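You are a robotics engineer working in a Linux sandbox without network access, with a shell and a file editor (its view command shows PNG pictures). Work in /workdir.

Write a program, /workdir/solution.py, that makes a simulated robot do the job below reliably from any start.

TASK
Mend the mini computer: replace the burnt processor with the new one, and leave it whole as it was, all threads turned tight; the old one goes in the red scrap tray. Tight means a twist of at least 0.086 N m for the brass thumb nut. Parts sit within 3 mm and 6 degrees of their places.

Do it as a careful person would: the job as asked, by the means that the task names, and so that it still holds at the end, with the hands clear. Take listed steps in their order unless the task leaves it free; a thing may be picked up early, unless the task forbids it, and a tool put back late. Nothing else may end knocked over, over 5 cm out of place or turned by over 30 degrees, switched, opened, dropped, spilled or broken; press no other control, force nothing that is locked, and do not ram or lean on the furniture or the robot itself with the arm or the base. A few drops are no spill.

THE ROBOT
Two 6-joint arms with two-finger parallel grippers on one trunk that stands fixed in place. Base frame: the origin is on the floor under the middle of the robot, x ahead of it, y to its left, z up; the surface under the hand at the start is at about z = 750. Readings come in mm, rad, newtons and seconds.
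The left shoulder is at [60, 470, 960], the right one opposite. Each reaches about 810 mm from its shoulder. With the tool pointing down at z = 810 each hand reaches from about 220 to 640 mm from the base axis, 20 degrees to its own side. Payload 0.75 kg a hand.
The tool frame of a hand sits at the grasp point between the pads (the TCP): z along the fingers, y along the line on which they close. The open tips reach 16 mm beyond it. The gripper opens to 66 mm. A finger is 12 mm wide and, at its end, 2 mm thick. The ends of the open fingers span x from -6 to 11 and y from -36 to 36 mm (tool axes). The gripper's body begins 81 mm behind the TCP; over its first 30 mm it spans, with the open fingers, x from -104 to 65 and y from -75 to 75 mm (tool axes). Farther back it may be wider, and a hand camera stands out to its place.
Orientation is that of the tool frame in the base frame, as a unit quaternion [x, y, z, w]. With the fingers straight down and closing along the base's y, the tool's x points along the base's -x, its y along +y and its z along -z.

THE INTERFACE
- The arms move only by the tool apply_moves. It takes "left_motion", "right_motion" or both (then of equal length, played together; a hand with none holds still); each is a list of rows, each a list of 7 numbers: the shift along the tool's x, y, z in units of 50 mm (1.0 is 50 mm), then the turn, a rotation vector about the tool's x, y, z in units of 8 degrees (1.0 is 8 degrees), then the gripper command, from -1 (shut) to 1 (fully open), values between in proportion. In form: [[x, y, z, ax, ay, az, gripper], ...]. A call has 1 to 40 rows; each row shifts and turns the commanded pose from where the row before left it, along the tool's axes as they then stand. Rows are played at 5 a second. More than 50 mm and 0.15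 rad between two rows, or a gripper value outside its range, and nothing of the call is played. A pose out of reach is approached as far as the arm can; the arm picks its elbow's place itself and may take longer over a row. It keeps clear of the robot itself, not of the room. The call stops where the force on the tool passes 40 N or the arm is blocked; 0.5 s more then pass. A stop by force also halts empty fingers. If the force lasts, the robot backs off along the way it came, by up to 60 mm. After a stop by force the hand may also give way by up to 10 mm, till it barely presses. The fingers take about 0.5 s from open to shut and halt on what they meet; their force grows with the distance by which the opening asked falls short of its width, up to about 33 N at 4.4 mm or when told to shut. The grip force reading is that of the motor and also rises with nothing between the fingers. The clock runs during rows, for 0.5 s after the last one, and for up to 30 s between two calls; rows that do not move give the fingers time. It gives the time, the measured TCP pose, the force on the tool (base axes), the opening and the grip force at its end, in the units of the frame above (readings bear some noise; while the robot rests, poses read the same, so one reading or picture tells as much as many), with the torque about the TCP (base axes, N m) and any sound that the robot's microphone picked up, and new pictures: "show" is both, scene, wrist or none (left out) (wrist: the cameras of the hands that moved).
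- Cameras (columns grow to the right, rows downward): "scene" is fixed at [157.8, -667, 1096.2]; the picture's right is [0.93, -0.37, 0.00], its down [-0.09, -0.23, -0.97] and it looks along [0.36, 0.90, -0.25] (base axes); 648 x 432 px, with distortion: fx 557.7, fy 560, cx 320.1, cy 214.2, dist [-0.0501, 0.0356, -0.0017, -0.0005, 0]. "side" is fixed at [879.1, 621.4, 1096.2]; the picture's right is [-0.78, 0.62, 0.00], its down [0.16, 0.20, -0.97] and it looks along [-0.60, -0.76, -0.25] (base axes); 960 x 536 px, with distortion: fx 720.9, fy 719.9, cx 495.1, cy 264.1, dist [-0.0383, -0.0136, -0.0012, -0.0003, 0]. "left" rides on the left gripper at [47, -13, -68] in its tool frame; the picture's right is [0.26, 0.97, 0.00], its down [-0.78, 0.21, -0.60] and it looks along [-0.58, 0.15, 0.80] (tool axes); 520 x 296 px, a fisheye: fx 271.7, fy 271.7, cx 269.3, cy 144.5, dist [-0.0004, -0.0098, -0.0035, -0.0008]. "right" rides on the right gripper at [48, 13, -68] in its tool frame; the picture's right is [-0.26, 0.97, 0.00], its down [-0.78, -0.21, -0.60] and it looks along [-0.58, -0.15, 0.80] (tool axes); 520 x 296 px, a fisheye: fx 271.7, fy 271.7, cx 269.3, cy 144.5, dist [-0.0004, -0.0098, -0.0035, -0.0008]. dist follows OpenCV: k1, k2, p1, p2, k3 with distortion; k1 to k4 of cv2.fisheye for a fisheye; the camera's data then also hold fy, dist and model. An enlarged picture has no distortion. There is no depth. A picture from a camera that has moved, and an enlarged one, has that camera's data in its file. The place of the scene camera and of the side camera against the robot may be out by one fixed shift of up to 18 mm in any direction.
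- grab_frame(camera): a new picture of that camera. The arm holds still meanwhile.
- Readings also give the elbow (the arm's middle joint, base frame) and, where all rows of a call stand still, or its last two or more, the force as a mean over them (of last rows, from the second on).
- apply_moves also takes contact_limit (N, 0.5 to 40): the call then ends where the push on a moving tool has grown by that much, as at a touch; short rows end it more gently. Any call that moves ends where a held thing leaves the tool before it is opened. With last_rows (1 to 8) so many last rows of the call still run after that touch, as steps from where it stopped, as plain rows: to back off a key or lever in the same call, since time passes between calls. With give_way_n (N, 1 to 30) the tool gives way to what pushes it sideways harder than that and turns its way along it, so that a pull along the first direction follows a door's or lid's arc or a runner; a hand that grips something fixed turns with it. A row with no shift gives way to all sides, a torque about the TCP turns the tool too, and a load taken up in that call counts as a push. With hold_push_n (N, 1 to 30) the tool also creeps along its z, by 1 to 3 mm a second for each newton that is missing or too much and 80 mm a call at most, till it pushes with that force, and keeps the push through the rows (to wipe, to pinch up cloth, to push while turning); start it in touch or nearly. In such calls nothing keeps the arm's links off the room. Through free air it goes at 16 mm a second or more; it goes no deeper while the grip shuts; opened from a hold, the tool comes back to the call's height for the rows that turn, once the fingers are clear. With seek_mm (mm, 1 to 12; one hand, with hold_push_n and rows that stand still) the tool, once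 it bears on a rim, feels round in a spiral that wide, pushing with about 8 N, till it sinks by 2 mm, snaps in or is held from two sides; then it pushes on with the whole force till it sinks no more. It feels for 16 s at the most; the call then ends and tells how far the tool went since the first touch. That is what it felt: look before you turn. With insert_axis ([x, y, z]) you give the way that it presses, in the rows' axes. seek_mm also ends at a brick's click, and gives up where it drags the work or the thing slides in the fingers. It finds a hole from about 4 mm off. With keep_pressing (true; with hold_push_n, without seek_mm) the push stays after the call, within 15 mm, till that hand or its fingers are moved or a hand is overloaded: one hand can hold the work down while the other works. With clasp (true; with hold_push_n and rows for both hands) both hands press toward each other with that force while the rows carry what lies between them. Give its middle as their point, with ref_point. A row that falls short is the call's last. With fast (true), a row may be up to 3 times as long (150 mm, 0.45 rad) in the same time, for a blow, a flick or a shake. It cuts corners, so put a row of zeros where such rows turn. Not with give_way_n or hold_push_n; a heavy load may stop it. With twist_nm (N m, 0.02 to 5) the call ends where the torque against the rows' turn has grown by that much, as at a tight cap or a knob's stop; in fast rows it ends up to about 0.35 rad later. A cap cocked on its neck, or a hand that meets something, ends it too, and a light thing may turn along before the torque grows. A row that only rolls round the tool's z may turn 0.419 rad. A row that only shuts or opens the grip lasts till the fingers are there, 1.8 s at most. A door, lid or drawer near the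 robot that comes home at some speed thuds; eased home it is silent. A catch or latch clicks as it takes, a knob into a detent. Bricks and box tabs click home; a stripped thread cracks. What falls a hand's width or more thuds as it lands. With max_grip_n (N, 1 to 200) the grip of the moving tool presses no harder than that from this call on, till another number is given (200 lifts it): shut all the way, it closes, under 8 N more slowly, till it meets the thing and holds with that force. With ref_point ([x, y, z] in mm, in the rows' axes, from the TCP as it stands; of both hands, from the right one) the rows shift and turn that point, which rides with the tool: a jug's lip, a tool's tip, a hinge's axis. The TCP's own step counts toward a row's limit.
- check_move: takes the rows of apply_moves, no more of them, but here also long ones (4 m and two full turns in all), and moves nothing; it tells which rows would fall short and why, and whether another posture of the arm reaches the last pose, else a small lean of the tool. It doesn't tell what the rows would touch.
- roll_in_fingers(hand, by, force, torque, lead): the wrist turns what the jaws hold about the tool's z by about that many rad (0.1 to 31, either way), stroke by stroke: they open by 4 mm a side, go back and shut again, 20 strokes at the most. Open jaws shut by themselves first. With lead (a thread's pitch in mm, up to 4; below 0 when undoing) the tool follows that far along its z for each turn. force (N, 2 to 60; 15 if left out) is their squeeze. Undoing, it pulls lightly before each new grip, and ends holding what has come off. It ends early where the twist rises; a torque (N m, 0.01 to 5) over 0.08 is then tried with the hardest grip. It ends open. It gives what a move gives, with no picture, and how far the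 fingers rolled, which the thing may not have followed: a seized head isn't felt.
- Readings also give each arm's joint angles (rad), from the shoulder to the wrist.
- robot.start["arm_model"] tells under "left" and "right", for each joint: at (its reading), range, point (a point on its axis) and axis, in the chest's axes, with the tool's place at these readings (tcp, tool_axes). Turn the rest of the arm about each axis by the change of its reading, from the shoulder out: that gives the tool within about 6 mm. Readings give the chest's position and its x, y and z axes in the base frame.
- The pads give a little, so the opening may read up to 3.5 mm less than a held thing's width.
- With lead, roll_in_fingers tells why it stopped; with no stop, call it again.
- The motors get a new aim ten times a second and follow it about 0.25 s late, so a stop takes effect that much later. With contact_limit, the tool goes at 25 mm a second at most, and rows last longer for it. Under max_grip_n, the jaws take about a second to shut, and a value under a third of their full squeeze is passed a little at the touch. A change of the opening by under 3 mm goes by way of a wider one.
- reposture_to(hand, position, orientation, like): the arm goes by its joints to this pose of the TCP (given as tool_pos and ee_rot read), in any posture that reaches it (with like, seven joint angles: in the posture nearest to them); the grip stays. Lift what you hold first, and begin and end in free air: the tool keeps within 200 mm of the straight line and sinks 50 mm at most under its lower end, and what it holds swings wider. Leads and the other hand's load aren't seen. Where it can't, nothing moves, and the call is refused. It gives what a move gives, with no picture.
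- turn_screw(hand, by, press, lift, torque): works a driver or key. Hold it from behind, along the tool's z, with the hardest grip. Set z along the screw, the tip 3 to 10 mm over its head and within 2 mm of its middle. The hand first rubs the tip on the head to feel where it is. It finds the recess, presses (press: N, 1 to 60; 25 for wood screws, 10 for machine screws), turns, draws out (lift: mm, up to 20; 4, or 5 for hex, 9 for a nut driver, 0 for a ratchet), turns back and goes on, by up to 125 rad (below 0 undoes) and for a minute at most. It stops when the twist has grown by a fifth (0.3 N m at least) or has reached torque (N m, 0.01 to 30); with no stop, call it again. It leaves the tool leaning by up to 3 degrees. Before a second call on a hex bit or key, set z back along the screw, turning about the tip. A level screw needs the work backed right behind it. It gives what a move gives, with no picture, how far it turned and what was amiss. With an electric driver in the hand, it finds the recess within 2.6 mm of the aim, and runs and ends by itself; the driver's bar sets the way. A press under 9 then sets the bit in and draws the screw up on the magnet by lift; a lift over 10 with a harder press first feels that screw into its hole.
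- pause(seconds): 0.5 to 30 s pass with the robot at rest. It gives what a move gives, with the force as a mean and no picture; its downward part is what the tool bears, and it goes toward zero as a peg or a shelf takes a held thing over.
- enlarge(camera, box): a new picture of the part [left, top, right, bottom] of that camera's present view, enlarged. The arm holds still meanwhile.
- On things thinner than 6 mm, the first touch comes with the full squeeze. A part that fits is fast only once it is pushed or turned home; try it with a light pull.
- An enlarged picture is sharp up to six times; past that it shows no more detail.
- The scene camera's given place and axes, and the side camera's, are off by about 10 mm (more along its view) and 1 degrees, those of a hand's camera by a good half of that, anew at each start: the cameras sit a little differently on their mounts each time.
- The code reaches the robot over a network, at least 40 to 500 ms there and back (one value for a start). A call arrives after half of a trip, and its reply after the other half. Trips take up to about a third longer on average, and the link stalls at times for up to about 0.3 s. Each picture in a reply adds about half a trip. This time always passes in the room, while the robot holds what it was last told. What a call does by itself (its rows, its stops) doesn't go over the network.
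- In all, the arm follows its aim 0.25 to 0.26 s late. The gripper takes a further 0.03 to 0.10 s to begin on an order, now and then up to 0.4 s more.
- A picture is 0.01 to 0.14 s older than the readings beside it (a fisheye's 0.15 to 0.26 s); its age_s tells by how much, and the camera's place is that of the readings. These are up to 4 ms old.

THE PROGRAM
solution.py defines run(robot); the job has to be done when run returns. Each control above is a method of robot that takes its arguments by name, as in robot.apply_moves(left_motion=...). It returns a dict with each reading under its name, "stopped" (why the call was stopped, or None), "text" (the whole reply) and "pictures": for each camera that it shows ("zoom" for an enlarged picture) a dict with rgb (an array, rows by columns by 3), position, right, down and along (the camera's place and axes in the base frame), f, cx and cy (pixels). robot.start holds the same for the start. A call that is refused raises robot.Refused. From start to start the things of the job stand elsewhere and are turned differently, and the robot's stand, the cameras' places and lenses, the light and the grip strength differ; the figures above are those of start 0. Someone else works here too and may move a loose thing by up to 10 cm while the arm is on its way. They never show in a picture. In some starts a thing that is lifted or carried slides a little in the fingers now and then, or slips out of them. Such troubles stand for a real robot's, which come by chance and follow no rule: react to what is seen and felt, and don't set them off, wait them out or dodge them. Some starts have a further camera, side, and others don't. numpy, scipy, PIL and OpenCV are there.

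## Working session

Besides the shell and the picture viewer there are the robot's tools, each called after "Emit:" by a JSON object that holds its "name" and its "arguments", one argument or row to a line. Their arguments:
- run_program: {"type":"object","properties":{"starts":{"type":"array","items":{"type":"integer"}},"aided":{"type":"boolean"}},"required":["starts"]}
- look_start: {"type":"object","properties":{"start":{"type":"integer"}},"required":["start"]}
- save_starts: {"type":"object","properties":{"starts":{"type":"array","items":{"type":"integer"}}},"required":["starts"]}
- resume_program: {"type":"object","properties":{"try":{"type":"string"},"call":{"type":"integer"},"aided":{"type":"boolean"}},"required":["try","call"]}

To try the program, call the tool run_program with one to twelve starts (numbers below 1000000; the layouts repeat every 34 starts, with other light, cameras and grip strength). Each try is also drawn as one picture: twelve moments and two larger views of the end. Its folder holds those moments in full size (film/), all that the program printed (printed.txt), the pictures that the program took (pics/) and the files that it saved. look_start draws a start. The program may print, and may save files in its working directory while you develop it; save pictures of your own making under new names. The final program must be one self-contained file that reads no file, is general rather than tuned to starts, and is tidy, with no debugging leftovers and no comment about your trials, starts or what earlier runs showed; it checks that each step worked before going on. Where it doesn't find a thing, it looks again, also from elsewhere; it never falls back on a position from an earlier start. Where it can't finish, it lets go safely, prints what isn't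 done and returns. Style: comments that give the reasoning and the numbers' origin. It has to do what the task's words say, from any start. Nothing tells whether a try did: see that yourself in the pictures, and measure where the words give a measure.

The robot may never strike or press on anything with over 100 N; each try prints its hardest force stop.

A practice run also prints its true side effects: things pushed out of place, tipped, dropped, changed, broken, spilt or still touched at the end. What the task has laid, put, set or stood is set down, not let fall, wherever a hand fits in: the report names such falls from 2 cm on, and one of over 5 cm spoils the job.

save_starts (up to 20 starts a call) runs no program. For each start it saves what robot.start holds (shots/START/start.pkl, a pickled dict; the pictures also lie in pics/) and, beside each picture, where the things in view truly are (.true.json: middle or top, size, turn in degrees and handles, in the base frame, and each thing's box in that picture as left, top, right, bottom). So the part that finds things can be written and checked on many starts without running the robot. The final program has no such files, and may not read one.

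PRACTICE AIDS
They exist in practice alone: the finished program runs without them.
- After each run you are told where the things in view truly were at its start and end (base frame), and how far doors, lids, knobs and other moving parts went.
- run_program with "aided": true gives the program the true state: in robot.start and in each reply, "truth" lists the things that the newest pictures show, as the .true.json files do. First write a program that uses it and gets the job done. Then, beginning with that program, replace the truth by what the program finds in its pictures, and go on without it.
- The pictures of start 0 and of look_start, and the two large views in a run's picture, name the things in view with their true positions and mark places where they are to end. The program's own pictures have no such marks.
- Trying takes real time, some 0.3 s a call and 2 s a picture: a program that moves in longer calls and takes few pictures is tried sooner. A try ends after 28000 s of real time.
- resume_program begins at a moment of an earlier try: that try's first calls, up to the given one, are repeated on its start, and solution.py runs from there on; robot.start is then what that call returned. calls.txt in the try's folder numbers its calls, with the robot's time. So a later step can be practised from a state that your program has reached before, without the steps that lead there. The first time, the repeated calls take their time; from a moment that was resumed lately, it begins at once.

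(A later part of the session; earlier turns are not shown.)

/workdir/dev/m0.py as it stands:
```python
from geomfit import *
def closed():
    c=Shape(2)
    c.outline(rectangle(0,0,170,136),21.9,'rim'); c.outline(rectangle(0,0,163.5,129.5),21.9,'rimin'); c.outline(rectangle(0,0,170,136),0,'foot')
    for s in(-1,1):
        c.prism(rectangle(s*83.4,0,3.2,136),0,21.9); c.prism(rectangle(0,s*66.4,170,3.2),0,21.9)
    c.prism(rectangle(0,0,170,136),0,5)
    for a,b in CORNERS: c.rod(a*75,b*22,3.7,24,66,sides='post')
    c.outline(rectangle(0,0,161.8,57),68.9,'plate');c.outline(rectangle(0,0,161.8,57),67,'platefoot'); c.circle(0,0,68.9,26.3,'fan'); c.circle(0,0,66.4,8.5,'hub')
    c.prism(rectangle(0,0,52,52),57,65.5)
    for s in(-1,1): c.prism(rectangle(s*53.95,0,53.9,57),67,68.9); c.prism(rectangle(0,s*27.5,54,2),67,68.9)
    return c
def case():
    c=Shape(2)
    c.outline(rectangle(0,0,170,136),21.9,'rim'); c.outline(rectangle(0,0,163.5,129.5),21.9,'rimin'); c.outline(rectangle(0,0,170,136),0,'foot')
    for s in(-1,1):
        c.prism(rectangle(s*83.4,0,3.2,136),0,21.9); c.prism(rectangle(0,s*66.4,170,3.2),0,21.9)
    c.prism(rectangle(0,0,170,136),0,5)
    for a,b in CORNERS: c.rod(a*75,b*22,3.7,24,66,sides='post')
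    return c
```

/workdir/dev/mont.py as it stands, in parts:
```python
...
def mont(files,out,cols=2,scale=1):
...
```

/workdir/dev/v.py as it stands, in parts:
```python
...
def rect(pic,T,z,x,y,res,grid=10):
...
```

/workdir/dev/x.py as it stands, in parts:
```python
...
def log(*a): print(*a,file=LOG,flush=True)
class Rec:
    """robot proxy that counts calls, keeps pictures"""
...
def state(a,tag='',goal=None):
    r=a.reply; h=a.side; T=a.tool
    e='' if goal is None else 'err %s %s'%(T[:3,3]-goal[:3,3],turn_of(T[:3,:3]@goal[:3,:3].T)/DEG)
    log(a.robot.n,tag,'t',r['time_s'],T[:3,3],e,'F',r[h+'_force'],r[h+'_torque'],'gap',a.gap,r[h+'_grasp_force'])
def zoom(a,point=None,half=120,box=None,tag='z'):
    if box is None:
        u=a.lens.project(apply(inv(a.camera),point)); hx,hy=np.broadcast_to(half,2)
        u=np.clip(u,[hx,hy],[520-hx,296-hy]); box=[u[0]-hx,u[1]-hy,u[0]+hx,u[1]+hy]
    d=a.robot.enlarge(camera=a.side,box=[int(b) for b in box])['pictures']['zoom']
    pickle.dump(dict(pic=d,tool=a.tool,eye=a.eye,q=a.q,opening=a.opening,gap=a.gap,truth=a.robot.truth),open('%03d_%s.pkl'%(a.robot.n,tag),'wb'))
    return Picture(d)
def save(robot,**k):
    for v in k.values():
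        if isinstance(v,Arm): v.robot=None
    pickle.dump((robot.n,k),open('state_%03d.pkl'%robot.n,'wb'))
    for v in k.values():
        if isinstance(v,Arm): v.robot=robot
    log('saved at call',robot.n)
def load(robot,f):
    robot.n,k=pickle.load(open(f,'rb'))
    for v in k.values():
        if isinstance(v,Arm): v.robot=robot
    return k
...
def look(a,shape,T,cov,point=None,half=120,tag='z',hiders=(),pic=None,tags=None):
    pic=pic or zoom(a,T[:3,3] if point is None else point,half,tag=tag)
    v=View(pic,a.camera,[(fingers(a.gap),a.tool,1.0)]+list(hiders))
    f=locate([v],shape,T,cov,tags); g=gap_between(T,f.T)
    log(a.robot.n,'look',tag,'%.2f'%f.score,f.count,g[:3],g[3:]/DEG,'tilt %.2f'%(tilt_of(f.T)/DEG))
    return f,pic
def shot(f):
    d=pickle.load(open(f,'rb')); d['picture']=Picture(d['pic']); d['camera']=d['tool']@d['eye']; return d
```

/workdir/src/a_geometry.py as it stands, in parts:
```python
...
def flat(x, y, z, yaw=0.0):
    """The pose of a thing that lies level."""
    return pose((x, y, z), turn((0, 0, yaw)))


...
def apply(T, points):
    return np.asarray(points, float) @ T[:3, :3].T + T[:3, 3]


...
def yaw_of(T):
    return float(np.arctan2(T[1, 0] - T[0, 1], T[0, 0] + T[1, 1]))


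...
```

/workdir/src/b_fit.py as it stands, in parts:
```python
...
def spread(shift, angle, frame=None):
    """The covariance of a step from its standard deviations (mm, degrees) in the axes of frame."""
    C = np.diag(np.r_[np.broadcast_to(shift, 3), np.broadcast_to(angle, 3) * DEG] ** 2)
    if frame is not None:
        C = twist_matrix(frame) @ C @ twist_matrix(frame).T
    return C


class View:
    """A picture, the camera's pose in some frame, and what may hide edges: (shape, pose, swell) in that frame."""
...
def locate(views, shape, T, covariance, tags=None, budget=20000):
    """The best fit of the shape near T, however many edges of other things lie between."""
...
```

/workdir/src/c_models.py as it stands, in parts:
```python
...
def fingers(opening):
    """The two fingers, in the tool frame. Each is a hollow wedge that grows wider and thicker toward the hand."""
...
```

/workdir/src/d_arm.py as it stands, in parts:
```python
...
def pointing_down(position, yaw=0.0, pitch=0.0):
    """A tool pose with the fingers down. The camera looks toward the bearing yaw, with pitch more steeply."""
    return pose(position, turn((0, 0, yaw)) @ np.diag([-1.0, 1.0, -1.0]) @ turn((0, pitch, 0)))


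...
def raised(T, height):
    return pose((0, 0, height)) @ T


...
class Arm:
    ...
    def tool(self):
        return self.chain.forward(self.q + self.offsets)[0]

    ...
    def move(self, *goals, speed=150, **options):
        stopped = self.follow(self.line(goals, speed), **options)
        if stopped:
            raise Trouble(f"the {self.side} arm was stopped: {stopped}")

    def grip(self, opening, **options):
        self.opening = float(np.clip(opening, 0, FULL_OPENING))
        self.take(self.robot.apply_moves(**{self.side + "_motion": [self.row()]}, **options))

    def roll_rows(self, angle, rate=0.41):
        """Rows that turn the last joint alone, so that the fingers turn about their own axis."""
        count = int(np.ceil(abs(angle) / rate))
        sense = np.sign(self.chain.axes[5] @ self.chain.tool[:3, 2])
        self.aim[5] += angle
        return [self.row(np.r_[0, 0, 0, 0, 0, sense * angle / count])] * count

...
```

View /tmp/m.png

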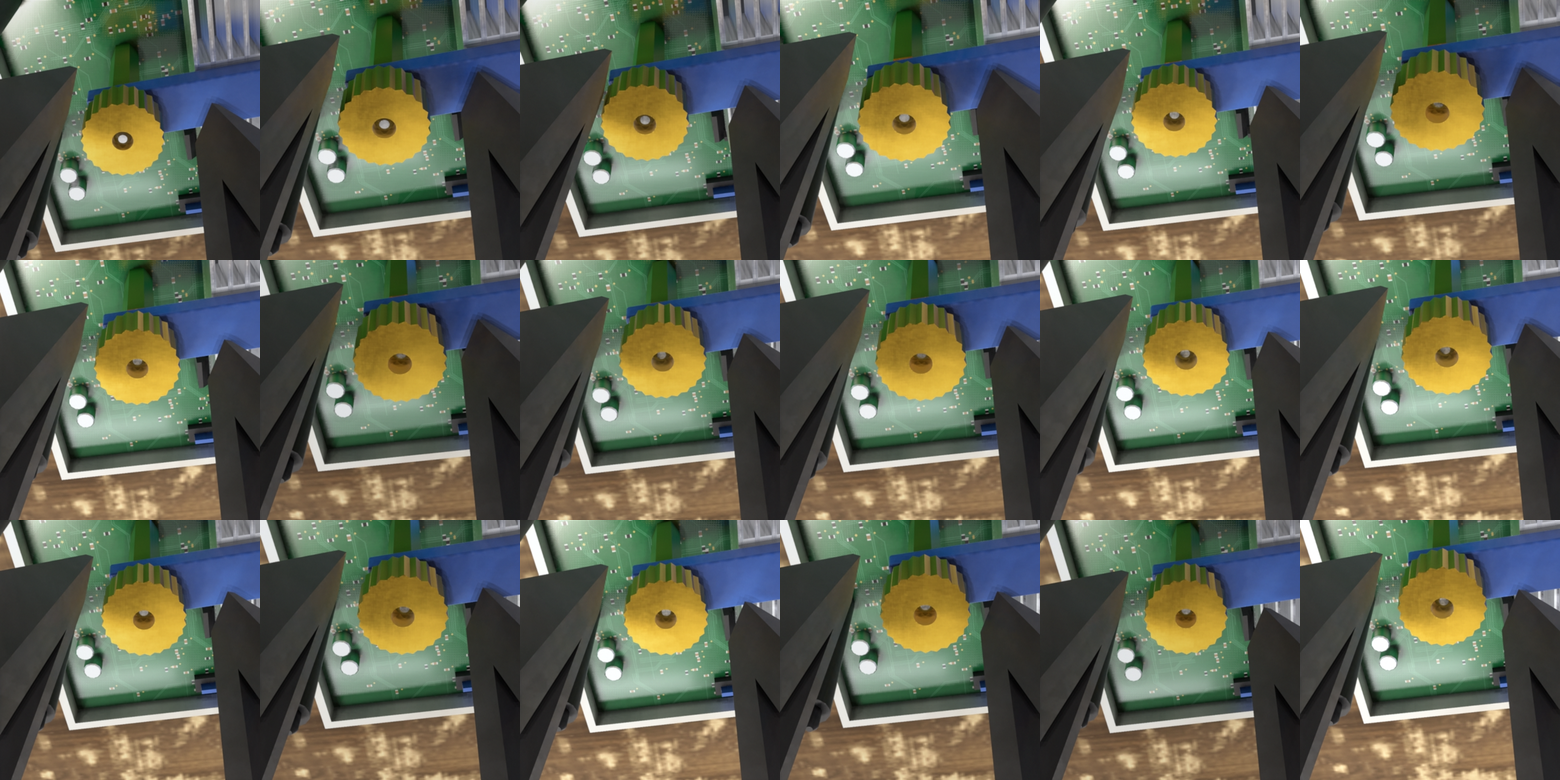

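```bash
cd /workdir
cat > /tmp/g1.py <<'E'
import sys; sys.path.insert(0,'/workdir/dev')
from x import *
from m0 import case
k=pickle.load(open('/workdir/runs/010_start13/state_071.pkl','rb'))[1]; C=k['C']
S=[shot(f) for f in sorted(glob.glob('/workdir/runs/010_start13/0*_stack.pkl'))]; Nn=[shot(f) for f in sorted(glob.glob('/workdir/runs/010_start13/0*_nut.pkl'))]
obs=[]
for s,n in zip(S,Nn):
    h=[(fingers(s['gap']),s['tool'],1.)]; vs=[View(s['picture'],s['camera'],h),View(n['picture'],s['camera'],h)]
    obs.append(dict(views=vs,T=locate(vs[:1],case(),C,spread(2,1)).T))
pickle.dump(obs,open('/tmp/obs_stack.pkl','wb'))
ims=[]
for i,z in((2,8),(4,8),(0,8),(2,47)):
    o=obs[i]; v=o['views'][0]; ims.append(rect(v.picture,inv(v.camera)@o['T'],z,(-90,90),(-70,70),.2))
mont(ims,'/tmp/m.png',2)
E
python /tmp/g1.py
```

```text
(no output)
```

View /tmp/m.png

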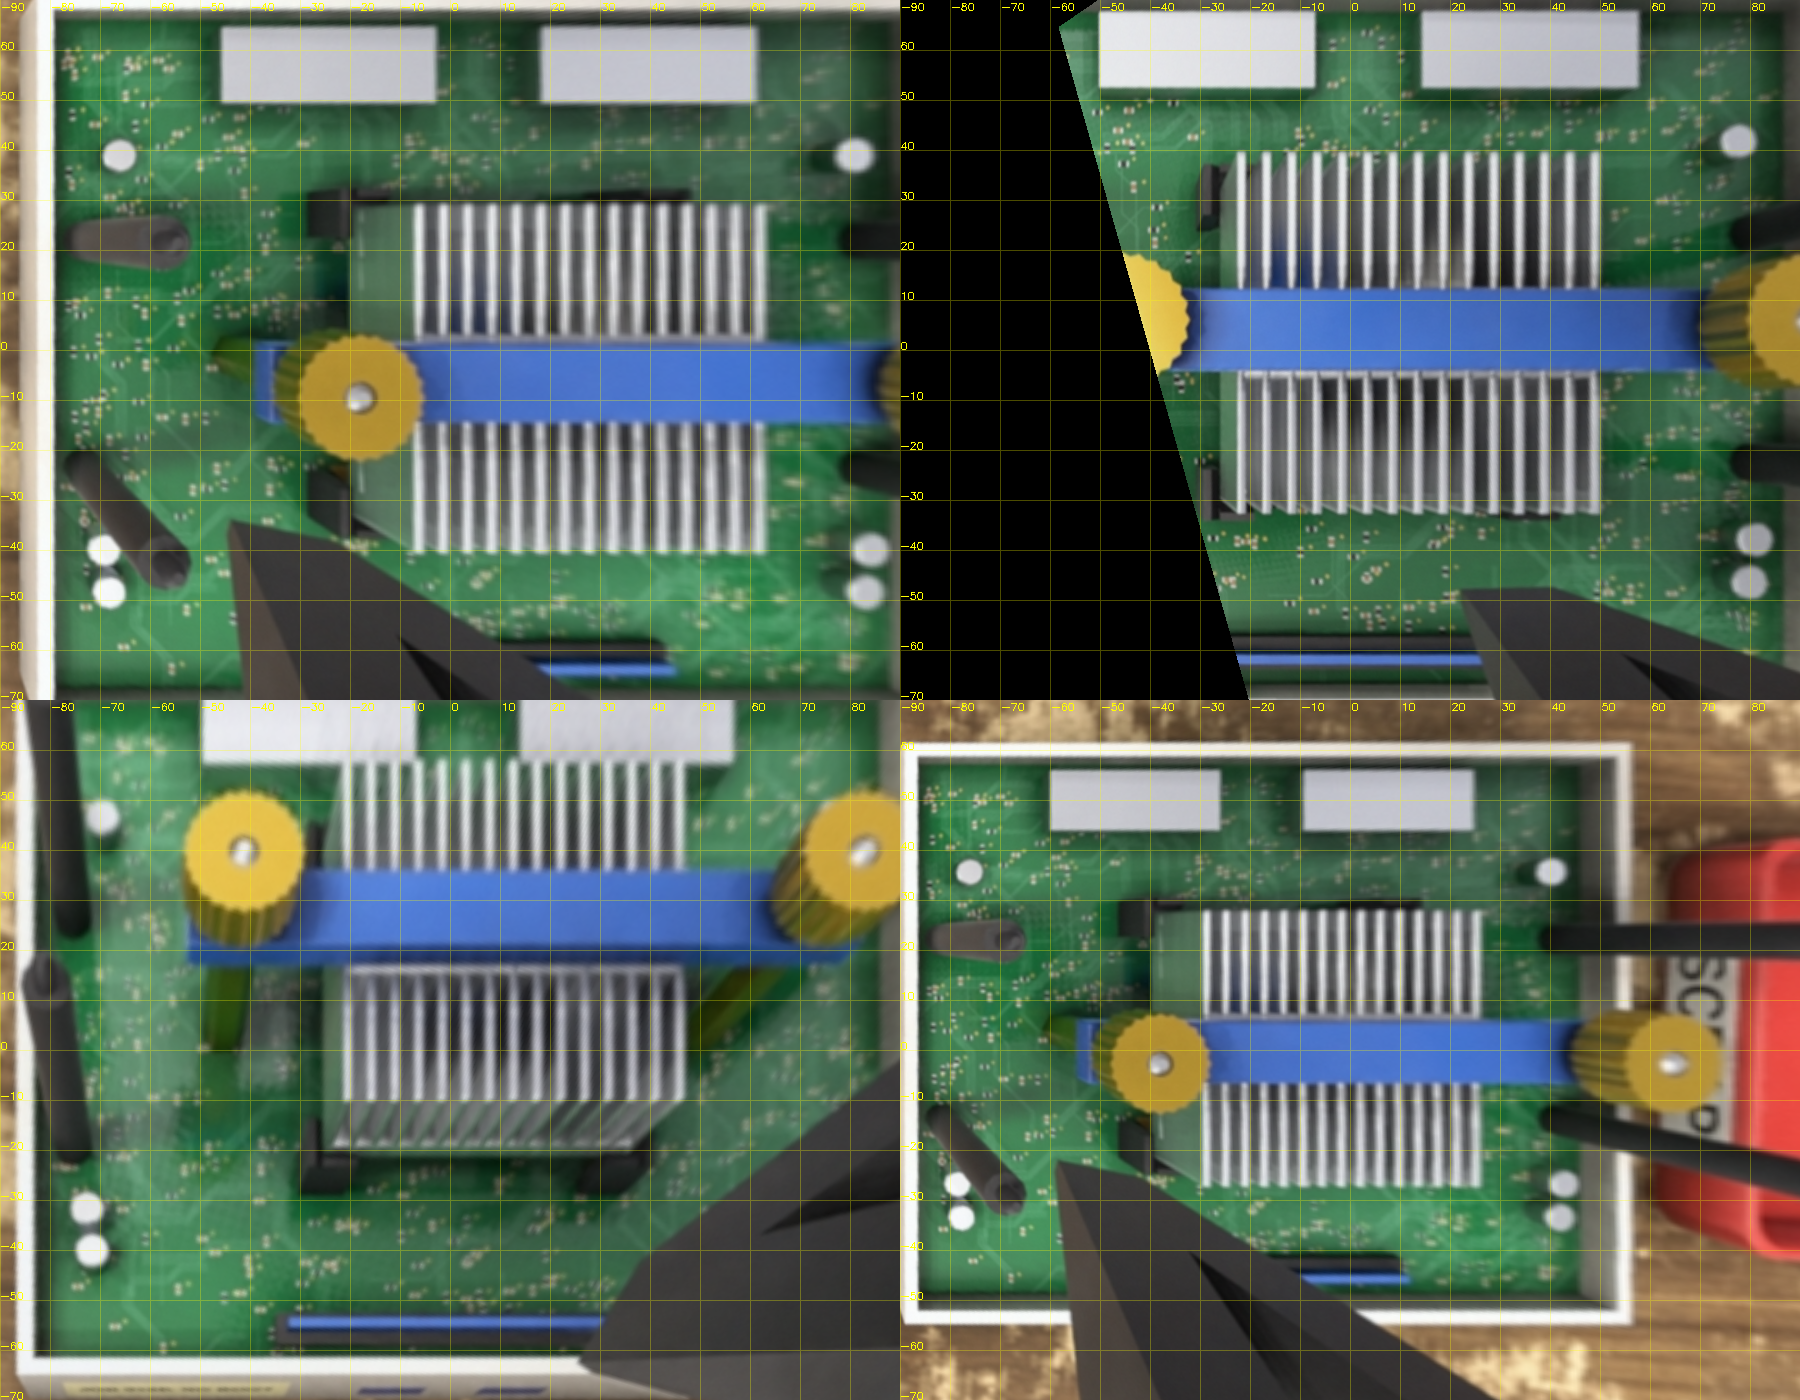

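```bash
cd /workdir && cat >> dev/x.py <<'E'
def tr(robot,*names): return [(t['name'][:9],t['centre'],t['yaw'],t['tilt']) for t in robot.truth if 'yaw' in t and 'centre' in t and any(n in t['name'] for n in names)]
def tool_yaw(a): return float(np.arctan2(-a.tool[1,0],-a.tool[0,0]))
def recase(a,C,pt,half=140):
    from m0 import case
    f,_=look(a,case(),C,spread(2.5,.7),apply(C,pt),half); return flat(*f.T[:3,3],yaw_of(f.T))
def park(a,P,z,opening,tag):
    a.move(P@pointing_down([0,0,z+60]),P@pointing_down([0,0,z+10])); zoom(a,apply(a.tool,[0,0,16]),110,tag=tag+'held')
    for dz in(4,0,-3): g=P@pointing_down([0,0,z+dz]); a.move(g,speed=20); state(a,'lower',g)
    a.grip(opening); a.move(P@pointing_down([0,0,z+40]),speed=60); zoom(a,P[:3,3],100,tag=tag+'parked')
E
cat > solution.py <<'E'
import sys; sys.path.insert(0,'/workdir/dev')
from x import *
def run(robot):
    robot=Rec(robot); k=load(robot,'/workdir/runs/013_start13/state_115.pkl'); L,R,C=k['L'],k['R'],k['C']
    for x,P in ((-46,flat(290,330,750,-.5)),(46,flat(290,380,750,-.5))):
        N=np.array([x,0,0])
        if x>0:
            L.opening=28; L.move(raised(L.tool,50),C@pointing_down(N+[0,0,120],40*DEG)); L.run(L.roll_rows(-2.7-L.aim[5]))
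            for z in(90,80,71.5):
                L.move(pointing_down(apply(C,N+[0,0,z]),tool_yaw(L)),speed=40); C=recase(L,C,N+[0,0,60]); log('rel',(inv(C)@L.tool)[:3,3])
            for i in range(8):
                g=pointing_down(apply(C,N+[0,0,71.5+.55*i]),tool_yaw(L))
                if np.abs(L.tool[:3,3]-g[:3,3]).max()>1: L.move(g); state(L,'centre',g)
                L.opening=0; s=L.run([L.row()]+L.roll_rows(5.4)+[L.row()]); state(L,'turned')
                L.opening=28; s=L.run([L.row()]+L.roll_rows(-5.4)+[L.row()]); log(tr(robot,'mini','nut'))
                if i%2: C=recase(L,C,N+[0,0,60])
        C=recase(L,C,N+[0,0,60]); L.run(L.roll_rows(0-L.aim[5])); C=recase(L,C,N+[0,0,60])
        g=pointing_down(apply(C,N+[0,0,75.5]),tool_yaw(L)); L.move(g); state(L,'grab',g); L.grip(0); zoom(L,apply(C,N+[0,0,60]),70,tag='nutheld')
        for dz in (5,12,20,35):
            g2=raised(g,dz); L.move(g2,speed=20); state(L,'up',g2); zoom(L,apply(C,N+[0,0,60+dz/2]),80,tag='nutheld'); log(tr(robot,'mini','nut'))
        save(robot,L=L,R=R,C=C)
        park(L,P,18.5,30,'nut'); log(tr(robot,'mini','nut')); save(robot,L=L,R=R,C=C)
    L.move(raised(L.tool,60),C@pointing_down([0,0,120])); C=recase(L,C,[0,0,40])
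    L.move(C@pointing_down([0,0,80])); C=recase(L,C,[0,0,40]); zoom(L,apply(C,[46,0,55]),50,tag='stud')
    g=C@pointing_down([0,0,64]); L.move(g,speed=30); state(L,'bar',g); save(robot,L=L,R=R,C=C); L.grip(0); state(L,'shut'); zoom(L,apply(C,[15,0,50]),140,tag='barheld')
    for dz in (5,12,20,40):
        g2=raised(g,dz); L.move(g2,speed=20); state(L,'up',g2); zoom(L,apply(C,[15,0,50+dz]),140,tag='barheld'); log(tr(robot,'mini','bar'))
    save(robot,L=L,R=R,C=C)
E
```

```text
(no output)
```

Emit:
{"name": "resume_program", "arguments": {
  "try": "013_start13",
  "call": 115,
  "aided": true
}}

```text
start 13: the program ran to its end; ended at 322 s after 94 calls; force stops 0; side effects: mc bar is still touched; picture: runs/014_start13/film.png
truly, at the start (base frame, mm): opened mini computer middle [374.0, 102.0, 787.0], turned -87.0 degrees; new processor middle [400.0, 277.0, 764.0], turned -118.0 degrees; finned heat sink middle [374.0, 102.0, 786.0], turned -87.0 degrees; blue clamp bar middle [374.0, 102.0, 800.0], turned -87.0 degrees; fan bracket middle [374.0, 102.0, 814.0], turned -87.0 degrees; red scrap tray top [378.0, -58.0, 754.0], turned -179.0 degrees; red scrap tray middle [378.0, -58.0, 761.0], turned -179.0 degrees; chip rest middle [400.0, 277.0, 756.0], turned -118.0 degrees; kitchen scale tare button middle [584.0, -190.0, 769.0], slid to -0.0 (shut 0.0, open 2.0); microfibre cloth middle [613.0, 138.0, 753.0]; kitchen scale middle [670.0, -135.0, 759.0], turned -90.0 degrees
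truly, at the end (base frame, mm): opened mini computer middle [376.0, 100.0, 787.0], turned -88.0 degrees; new processor middle [400.0, 277.0, 764.0], turned -118.0 degrees; finned heat sink middle [375.0, 100.0, 786.0], turned -88.0 degrees; blue clamp bar middle [376.0, 98.0, 843.0], turned -88.0 degrees; brass thumb nut middle [283.0, 334.0, 756.0], turned 147.0 degrees; brass thumb nut middle [281.0, 382.0, 756.0], turned -136.0 degrees; fan bracket middle [392.0, 532.0, 757.0], turned 0.0 degrees; red scrap tray top [378.0, -58.0, 754.0], turned -179.0 degrees; red scrap tray middle [378.0, -58.0, 761.0], turned -179.0 degrees; chip rest middle [400.0, 277.0, 756.0], turned -118.0 degrees; microfibre cloth middle [613.0, 138.0, 753.0]; kitchen scale tare button middle [584.0, -190.0, 769.0], slid to -0.0 (shut 0.0, open 2.0); kitchen scale middle [670.0, -135.0, 759.0], turned -90.0 degrees; laptop bottom cover middle [610.0, 443.0, 752.0], turned -95.0 degrees
truly, parts that move: kitchen scale tare button slides from 0 (shut) to 2 (open) mm: -0 at the start, -0 to -0 on the way, -0 at the end
```

```bash
cd /workdir/runs/014_start13 && cat log.txt | sed 's/\.0,/,/g; s/brass thu/nut/g; s/opened mi/pc/' | cut -c1-135;  python - <<'E'
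import sys; sys.path.insert(0,'/workdir/dev')
from x import *
fs=sorted(glob.glob('*_nutheld.pkl'))[:6]+sorted(glob.glob('*_nutparked.pkl'))[:1]+glob.glob('*_stud.pkl')+sorted(glob.glob('*_barheld.pkl'))[1:]
mont([shot(f)['picture'].rgb for f in fs],'/tmp/m.png',4,.8)
E
```

```text
116 look z 0.93 153 [2.04 1.99 1.05] [ 0.08 -0.15 -0.88] tilt 0.17
118 look z 0.95 235 [-0.02  1.79 -1.28] [0.3  0.06 1.25] tilt 0.31
119 grab t 180.9 [379.95 140.67 823.47] err [-0.99  0.24 -1.61] [0.41 0.19 0.41] F [5.4, -5.6, -6.3] [-0.24, -0.21, -0.01] gap 28.2 0.0
122 up t 183.4 [380.72 140.63 828.99] err [-0.22  0.2  -1.09] [ 0.32  0.45 -0.07] F [3.8, -2, -9.1] [-0.26, -0.13, 0.03] gap 16.6 33.1
[('pc', [377, 100, 787.0], -88, 0), ('nut', [376, 146, 818.0], 127, 0), ('nut', [379, 54, 809.0], -88, 0)]
124 up t 185.0 [381.68 139.65 839.13] err [ 0.74 -0.78  2.04] [-0.3  -0.15 -0.02] F [9.4, -9.6, -5.8] [-0.24, -0.26, 0.0] gap 16.6 33.2
[('pc', [377, 100, 787.0], -88, 0), ('nut', [377, 145, 828.0], 127, 1), ('nut', [379, 54, 809.0], -88, 0)]
126 up t 186.5 [381.45 141.62 845.63] err [0.51 1.19 0.54] [ 0.11 -0.24  0.3 ] F [1.1, -0.5, -7.3] [-0.21, -0.25, -0.05] gap 16.6 33.3
[('pc', [377, 100, 787.0], -88, 0), ('nut', [377, 147, 835.0], 128, 0), ('nut', [379, 54, 809.0], -88, 0)]
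128 up t 188.2 [382.08 141.   859.77] err [ 1.14  0.57 -0.32] [ 0.03 -0.32  0.02] F [0.5, -0.5, -7.0] [-0.22, -0.24, -0.03] gap 16.6 33
[('pc', [377, 100, 787.0], -88, 0), ('nut', [377, 147, 849.0], 127, 0), ('nut', [379, 54, 809.0], -88, 0)]
saved at call 129
132 lower t 192.7 [289.22 329.56 772.43] err [-0.78 -0.44 -0.07] [-0.06  0.47 -0.05] F [0.3, -1.3, 4.0] [0.2, 0.3, 0.03] gap 16.6 32.6
133 lower t 193.9 [291.06 329.24 769.84] err [ 1.06 -0.76  1.34] [-0.34 -0.37  0.  ] F [2.4, -1.4, 5.0] [0.12, 0.33, 0.03] gap 16.6 33.
134 lower t 195.1 [290.04 330.08 767.55] err [0.04 0.08 2.05] [ 0.03  0.15 -0.1 ] F [-9.4, 6.9, 11.1] [-0.21, -0.23, -0.01] gap 16.6 33
[('pc', [377, 100, 787.0], -88, 0), ('nut', [283, 334, 756.0], 147, 0), ('nut', [379, 54, 809.0], -88, 0)]
saved at call 137
141 look z 0.89 193 [ 0.02 -2.14  0.34] [ 0.59 -0.54 -1.31] tilt 0.80
rel [45.09  2.55 92.95]
143 look z 0.91 177 [-0.52 -0.91 -0.98] [ 0.38 -0.3  -0.08] tilt 0.48
rel [46.25 -0.61 81.72]
145 look z 0.91 167 [-0.17  0.58 -0.69] [ 0.48 -0.39 -0.35] tilt 0.62
rel [44.76 -1.26 70.92]
146 centre t 210.3 [382.21  51.09 819.73] err [-0.16  2.04 -0.02] [-0.01  0.01  0.08] F [-8.6, 11.7, 0.3] [-0.2, -0.28, 0.03] gap 28.6 
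147 turned t 214.3 [380.86  52.17 819.91]  F [-1.5, 0.8, 8.2] [0.19, 0.06, -0.01] gap 16.4 33.1
[('pc', [376, 101, 787.0], -88, 0), ('nut', [283, 334, 756.0], 147, 0), ('nut', [377, 55, 809.0], -149, 0)]
149 centre t 219.9 [383.19  48.94 819.33] err [ 0.82 -0.11 -0.97] [-0.19 -0.13  0.42] F [1.6, -2.7, -5.1] [0.25, 0.22, 0.01] gap 28.3 0
150 turned t 223.9 [382.29  44.44 820.47]  F [7.6, -9.8, -1.5] [0.05, 0.26, -0.01] gap 16.5 33.0
[('pc', [377, 98, 787.0], -88, 0), ('nut', [283, 334, 756.0], 147, 0), ('nut', [378, 52, 810.0], 161, 0)]
152 look z 0.91 161 [ 1.36 -0.25  1.02] [ 0.49 -0.27  0.38] tilt 0.56
153 centre t 229.6 [381.51  48.57 821.31] err [-0.96  0.87 -0.57] [ 0.32  0.06 -0.4 ] F [-9.2, 13.5, -0.2] [-0.27, -0.22, 0.01] gap 27.
154 turned t 233.6 [382.05  48.88 822.2 ]  F [-5.7, 8.5, 2.2] [-0.29, -0.24, -0.04] gap 16.3 33.5
[('pc', [376, 99, 787.0], -88, 0), ('nut', [283, 334, 756.0], 147, 0), ('nut', [378, 53, 811.0], 104, 0)]
156 turned t 242.0 [382.71  47.41 822.24]  F [-3.9, 5.6, 1.2] [-0.27, -0.32, -0.06] gap 16.8 33.1
[('pc', [377, 99, 787.0], -88, 0), ('nut', [283, 334, 756.0], 147, 0), ('nut', [378, 53, 811.0], 52, 0)]
158 look z 0.90 165 [-0.24 -0.21  0.24] [ 0.5  -0.28 -0.12] tilt 0.57
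159 turned t 250.7 [382.98  47.05 822.75]  F [-5.4, 5.9, 2.0] [-0.35, -0.06, -0.02] gap 16.1 32.8
[('pc', [377, 99, 787.0], -88, 0), ('nut', [283, 334, 756.0], 147, 0), ('nut', [378, 53, 812.0], -5, 0)]
161 centre t 256.1 [381.28  49.08 821.5 ] err [-0.87  1.15 -2.26] [0.11 0.24 0.35] F [11.6, -16.9, -3.8] [0.33, 0.17, -0.01] gap 28.2 0
162 turned t 260.1 [380.6   50.17 822.76]  F [8.5, -10.5, -0.3] [0.03, 0.11, -0.05] gap 16.9 32.7
[('pc', [376, 100, 787.0], -88, 0), ('nut', [283, 334, 756.0], 147, 0), ('nut', [377, 54, 812.0], -56, 0)]
164 look z 0.90 163 [-1.1  -0.76  0.16] [ 0.4  -0.38 -0.31] tilt 0.55
165 centre t 265.9 [382.09  49.55 824.1 ] err [ 0.98  0.55 -0.38] [ 0.04 -0.15 -0.04] F [8, -9.9, -3.0] [-0.05, 0.04, -0.01] gap 27.8 0
166 turned t 269.9 [380.65  49.27 824.27]  F [9.1, -9.1, 0.5] [0.08, 0.14, 0.0] gap 16.1 33.0
[('pc', [376, 100, 787.0], -88, 0), ('nut', [283, 334, 756.0], 147, 0), ('nut', [377, 54, 813.0], -110, 0)]
168 centre t 275.3 [380.42  49.38 825.35] err [-0.69  0.38  0.32] [-0.02 -0.06 -0.14] F [-8.6, 11.6, 0.6] [-0.21, -0.02, 0.02] gap 28.5
169 turned t 279.3 [381.67  49.68 825.77]  F [-3.8, 4.8, 2.2] [-0.04, 0.08, -0.01] gap 16.8 33.4
[('pc', [376, 100, 787.0], -88, 0), ('nut', [283, 334, 756.0], 147, 0), ('nut', [378, 54, 813.0], -161, 0)]
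171 look z 0.91 160 [-0.65  0.13 -0.29] [ 0.4  -0.26 -0.13] tilt 0.48
172 look z 0.90 160 [ 0.23 -0.24  0.08] [ 0.38 -0.3   0.09] tilt 0.49
174 look z 0.90 179 [ 0.83 -0.07  0.12] [-0.13  0.08  0.63] tilt 0.16
175 grab t 287.8 [381.22  48.48 825.77] err [-0.2  -0.13  0.69] [ 0.05 -0.03  0.52] F [-8.2, 12.8, -0.8] [-0.32, -0.16, -0.03] gap 27.8
178 up t 289.9 [381.41  49.04 828.02] err [-0.01  0.44 -2.07] [ 0.23  0.31 -0.51] F [8, -12, -7.7] [-0.23, -0.27, -0.03] gap 15.9 32.4
[('pc', [376, 100, 787.0], -88, 0), ('nut', [283, 334, 756.0], 147, 0), ('nut', [377, 55, 815.0], -162, 0)]
180 up t 291.5 [382.44  49.24 836.92] err [ 1.02  0.64 -0.16] [ 0.3   0.03 -0.04] F [0.8, -0.6, -7.2] [-0.35, -0.13, 0.02] gap 15.9 32.
[('pc', [376, 100, 787.0], -88, 0), ('nut', [283, 334, 756.0], 147, 0), ('nut', [378, 55, 825.0], -162, 0)]
182 up t 293.0 [382.7   48.29 847.61] err [ 1.28 -0.31  2.52] [-0.22 -0.24  0.4 ] F [4.5, -4.6, -6.4] [-0.07, -0.16, 0.0] gap 15.9 32.7
[('pc', [376, 100, 787.0], -88, 0), ('nut', [283, 334, 756.0], 147, 0), ('nut', [378, 54, 834.0], -162, 0)]
184 up t 294.8 [381.25  48.12 860.27] err [-0.16 -0.48  0.18] [ 0.11  0.09 -0.09] F [1.8, -3.3, -6.5] [-0.13, -0.26, 0.01] gap 15.9 32.
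[('pc', [376, 100, 787.0], -88, 0), ('nut', [283, 334, 756.0], 147, 0), ('nut', [377, 54, 847.0], -162, 0)]
saved at call 185
188 lower t 300.2 [291.82 377.94 772.83] err [ 1.82 -2.06  0.33] [-0.58 -0.24  0.21] F [-5.3, 2.9, 2.8] [-0.07, -0.14, 0.07] gap 16.6 3
189 lower t 301.6 [289.58 378.52 770.06] err [-0.42 -1.48  1.56] [-0.43 -0.23  0.19] F [-4, 3, 20.5] [-0.02, 0.07, 0.06] gap 16.6 33.2
190 lower t 303.0 [289.82 378.17 767.72] err [-0.18 -1.83  2.22] [-0.23 -0.31  0.01] F [-8, 0.6, 21.3] [0.02, 0.32, 0.07] gap 16.6 32.9
[('pc', [376, 100, 787.0], -88, 0), ('nut', [283, 334, 756.0], 147, 0), ('nut', [281, 382, 756.0], -136, 0)]
saved at call 193
195 look z 0.94 266 [-0.45  0.46 -0.13] [-0.01  0.03 -0.93] tilt 0.04
197 look z 0.92 209 [ 0.8  -0.16  0.55] [0.01 0.21 0.05] tilt 0.21
199 bar t 313.9 [380.18  95.59 812.73] err [ 0.16  1.35 -1.27] [ 0.27 -0.26  0.16] F [2.3, -2.2, 4.1] [0.29, 0.24, 0.02] gap 30.3 0.1
saved at call 199
200 shut t 314.9 [379.99  95.81 811.75]  F [-0.7, 1.2, 4.1] [0.01, 0.09, -0.01] gap 10.9 32.8
202 up t 316.5 [380.87  94.97 816.48] err [ 0.85  0.73 -2.53] [0.5  0.26 0.13] F [-2.1, 0.9, -8.0] [-0.21, -0.28, -0.05] gap 10.9 32.7
[('pc', [376, 100, 787.0], -88, 0), ('blue clam', [377, 100, 805.0], -88, 0)]
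204 up t 318.2 [379.86  95.6  824.47] err [-0.16  1.37 -1.54] [ 0.13  0.08 -0.1 ] F [6.6, -7.1, -6.3] [-0.2, -0.29, 0.01] gap 10.9 32.6
[('pc', [376, 100, 787.0], -88, 0), ('blue clam', [375, 100, 813.0], -88, 0)]
206 up t 319.9 [381.58  92.06 837.92] err [ 1.57 -2.18  3.91] [-0.48 -0.44  0.93] F [3.3, -5.6, -6.6] [0.13, 0.04, -0.04] gap 10.9 33.2
[('pc', [376, 100, 787.0], -88, 0), ('blue clam', [377, 96, 826.0], -87, 1)]
208 up t 321.9 [381.03  93.84 855.01] err [ 1.01 -0.39  1.01] [-0.17 -0.45 -0.13] F [1.3, -0.9, -7.0] [-0.3, -0.15, 0.03] gap 10.9 32.7
[('pc', [376, 100, 787.0], -88, 0), ('blue clam', [376, 98, 843.0], -88, 0)]
saved at call 209
```

View /tmp/m.png

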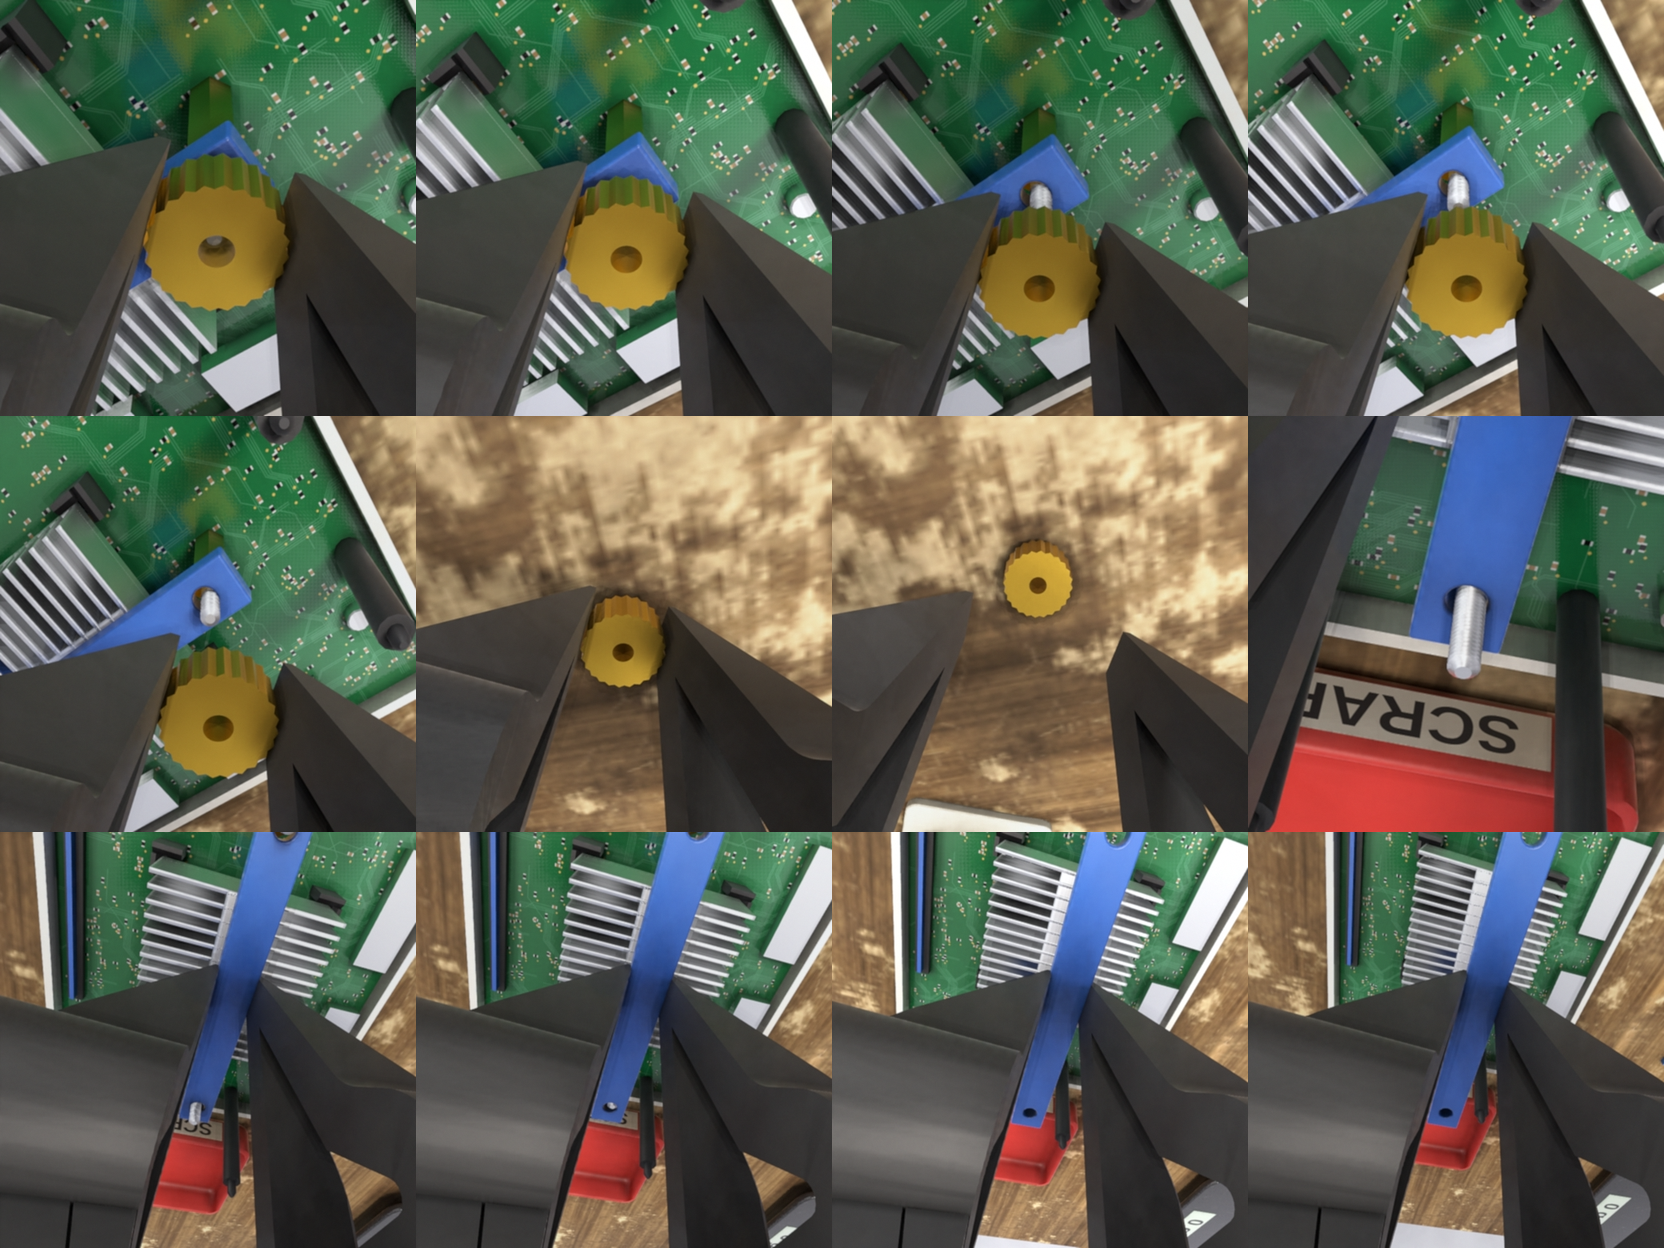

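```bash
cd /workdir
cat > solution.py <<'E'
import sys; sys.path.insert(0,'/workdir/dev')
from x import *
def run(robot):
    robot=Rec(robot); k=load(robot,'/workdir/runs/014_start13/state_209.pkl'); L,R,C=k['L'],k['R'],k['C']
    L.move(raised(L.tool,20)); park(L,flat(450,440,750,0),16,30,'bar')
    L.move(raised(L.tool,60),C@pointing_down([0,0,120])); L.grip(66); C=recase(L,C,[0,0,40])
    zoom(L,apply(C,[0,0,40]),60,tag='sink')
    L.move(C@pointing_down([0,0,72])); C=recase(L,C,[0,0,40])
    g=C@pointing_down([0,0,50]); L.move(g,speed=30); state(L,'sink',g); save(robot,L=L,R=R,C=C); L.grip(0); state(L,'shut'); zoom(L,apply(C,[0,0,40]),140,tag='sinkheld')
    for dz in (5,15,60):
        g2=raised(g,dz); L.move(g2,speed=20); state(L,'up',g2); zoom(L,apply(C,[0,0,40+dz]),140,tag='sinkheld'); log(tr(robot,'mini','sink','proc'))
    save(robot,L=L,R=R,C=C)
    park(L,flat(350,435,750,0),25,66,'sink')
    L.move(raised(L.tool,70))
    for k,(off,yaw,pitch) in enumerate([((-30,0,860),0,0),((0,30,860),-87,0),((-60,0,830),0,-15),((0,-20,860),60,10)]):
        g=pointing_down(np.r_[C[:2,3]+off[:2],off[2]],yaw*DEG,pitch*DEG); L.move(g)
        C=recase(L,C,[0,0,20]); zoom(L,apply(C,[0,0,22]),55,tag='socket')
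    log([t for t in robot.truth if 'proc' in t['name'] or 'sock' in t['name']])
    t=[t for t in robot.truth if 'new' in t['name']][0]; N=np.array(t['centre'])+[7,-4,0]
    for off,yaw,pitch in [((0,0,70),-30,0),((-40,0,50),0,-15),((0,40,50),-100,-15)]:
        L.move(raised(L.tool,20),pointing_down(N+off,yaw*DEG,pitch*DEG)); zoom(L,N,75,tag='new')
    save(robot,L=L,R=R,C=C)
E
```

```text
(no output)
```

Emit:
{"name": "resume_program", "arguments": {
  "try": "014_start13",
  "call": 209,
  "aided": true
}}

```text
start 13: the program ran to its end; ended at 390 s after 51 calls; force stops 0; side effects: none; picture: runs/015_start13/film.png
truly, at the start (base frame, mm): opened mini computer middle [374.0, 102.0, 787.0], turned -87.0 degrees; new processor middle [400.0, 277.0, 764.0], turned -118.0 degrees; finned heat sink middle [374.0, 102.0, 786.0], turned -87.0 degrees; blue clamp bar middle [374.0, 102.0, 800.0], turned -87.0 degrees; fan bracket middle [374.0, 102.0, 814.0], turned -87.0 degrees; red scrap tray top [378.0, -58.0, 754.0], turned -179.0 degrees; red scrap tray middle [378.0, -58.0, 761.0], turned -179.0 degrees; chip rest middle [400.0, 277.0, 756.0], turned -118.0 degrees; kitchen scale tare button middle [584.0, -190.0, 769.0], slid to -0.0 (shut 0.0, open 2.0); microfibre cloth middle [613.0, 138.0, 753.0]; kitchen scale middle [670.0, -135.0, 759.0], turned -90.0 degrees
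truly, at the end (base frame, mm): opened mini computer middle [375.0, 100.0, 787.0], turned -89.0 degrees; new processor middle [400.0, 277.0, 764.0], turned -118.0 degrees; finned heat sink middle [340.0, 438.0, 761.0], turned 1.0 degrees; blue clamp bar middle [442.0, 443.0, 753.0], turned 1.0 degrees; brass thumb nut middle [283.0, 333.0, 756.0], turned 147.0 degrees; brass thumb nut middle [280.0, 382.0, 756.0], turned -119.0 degrees; fan bracket middle [392.0, 532.0, 757.0], turned 0.0 degrees; burnt processor middle [375.0, 100.0, 773.0], turned -89.0 degrees; red scrap tray top [378.0, -58.0, 754.0], turned -179.0 degrees; chip rest middle [400.0, 277.0, 756.0], turned -118.0 degrees; laptop bottom cover middle [610.0, 443.0, 752.0], turned -95.0 degrees; microfibre cloth middle [613.0, 138.0, 753.0]; red scrap tray middle [378.0, -58.0, 761.0], turned -179.0 degrees; kitchen scale tare button middle [584.0, -190.0, 769.0], slid to -0.0 (shut 0.0, open 2.0); steel screw dish middle [750.0, 200.0, 765.0], turned -90.0 degrees; bit holder cover middle [759.0, 523.0, 794.0], turned -90.0 degrees
truly, parts that move: kitchen scale tare button slides from 0 (shut) to 2 (open) mm: -0 at the start, -0 to -0 on the way, -0 at the end
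```

```bash
cd /workdir/runs/015_start13 && cat log.txt | sed 's/\.0,/,/g; s/brass thu/nut/g; s/opened mi/pc/' | grep -v look | cut -c1-400;  python - <<'E'
import sys; sys.path.insert(0,'/workdir/dev')
from x import *
fs=glob.glob('*_sink.pkl')+sorted(glob.glob('*_sinkheld.pkl'))[2:3]+sorted(glob.glob('*_socket.pkl'))+sorted(glob.glob('*_new.pkl'))
mont([shot(f)['picture'].rgb for f in fs],'/tmp/m.png',3,1)
E
```

```text
213 lower t 326.2 [449.46 439.43 770.48] err [-0.54 -0.57  0.48] [ 0.06  0.19 -0.13] F [2.3, 0.9, 3.5] [0.03, 0.31, 0.04] gap 10.8 33.2
214 lower t 327.4 [449.08 438.41 765.79] err [-0.92 -1.59 -0.21] [-0.12  0.32  0.03] F [1.3, 0.1, 3.8] [0.09, 0.37, -0.03] gap 10.8 32.7
215 lower t 328.4 [449.26 438.79 764.61] err [-0.74 -1.21  1.61] [-0.13  0.15  0.09] F [0.7, -0.7, 13.2] [-0.01, 0.46, 0.11] gap 10.8 33.2
225 sink t 341.9 [380.77  95.05 797.59] err [ 2.17  0.48 -1.86] [-0.11 -0.25 -0.16] F [2.7, -3.2, 3.0] [0.32, 0.13, 0.02] gap 65.6 0.0
saved at call 225
226 shut t 343.4 [379.07  95.   796.82]  F [4.6, -5.7, 6.5] [0.2, 0.31, 0.08] gap 55.2 33.0
228 up t 344.9 [380.52  93.83 804.7 ] err [ 1.92 -0.73  0.25] [0.28 0.08 0.59] F [1.2, -0.4, -9.3] [-0.31, -0.14, -0.01] gap 55.2 32.7
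[('pc', [375, 100, 787.0], -89, 0), ('new proce', [400, 277, 764.0], -118, 0), ('finned he', [377, 99, 794.0], -88, 0)]
230 up t 346.6 [379.02  93.85 815.4 ] err [ 0.43 -0.72  0.95] [-0.13 -0.4  -0.1 ] F [9.4, -11.1, -7.6] [-0.35, -0.16, 0.03] gap 55.2 32.8
[('pc', [375, 100, 787.0], -89, 0), ('new proce', [400, 277, 764.0], -118, 0), ('finned he', [374, 98, 805.0], -89, 0)]
232 up t 350.2 [379.48  95.78 858.28] err [ 0.88  1.21 -1.17] [-0.16 -0.1  -0.3 ] F [0, -1.1, -8.3] [-0.2, -0.29, -0.05] gap 55.2 33.0
[('pc', [375, 100, 787.0], -89, 0), ('new proce', [400, 277, 764.0], -118, 0), ('finned he', [374, 101, 847.0], -89, 0), ('burnt pro', [375, 100, 773.0], -89, 0)]
saved at call 233
236 lower t 355.9 [349.79 432.89 780.21] err [-0.21 -2.11  1.21] [-0.47  0.08 -0.05] F [2.6, -0.8, 4.2] [0.01, 0.37, 0.06] gap 55.2 33.1
237 lower t 357.1 [348.06 434.39 773.87] err [-1.94 -0.61 -1.13] [-0.09  0.15 -0.18] F [2.4, -0.5, 3.7] [0, 0.36, 0.01] gap 55.2 33.3
238 lower t 358.1 [348.52 434.54 772.87] err [-1.48 -0.46  0.87] [-0.02  0.26  0.12] F [-8.8, 0.8, 10.2] [0.19, -0.07, 0.18] gap 55.2 33.4
[{'name': 'new processor', 'centre': [400, 277, 764.0], 'size': [38, 38, 4.0], 'yaw': -118, 'tilt': 0, 'foot_top_z': [762, 766.0]}, {'name': 'burnt processor', 'centre': [375, 100, 773.0], 'size': [38, 38, 4.0], 'yaw': -89, 'tilt': 0, 'foot_top_z': [771, 775.0]}]
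saved at call 260
```

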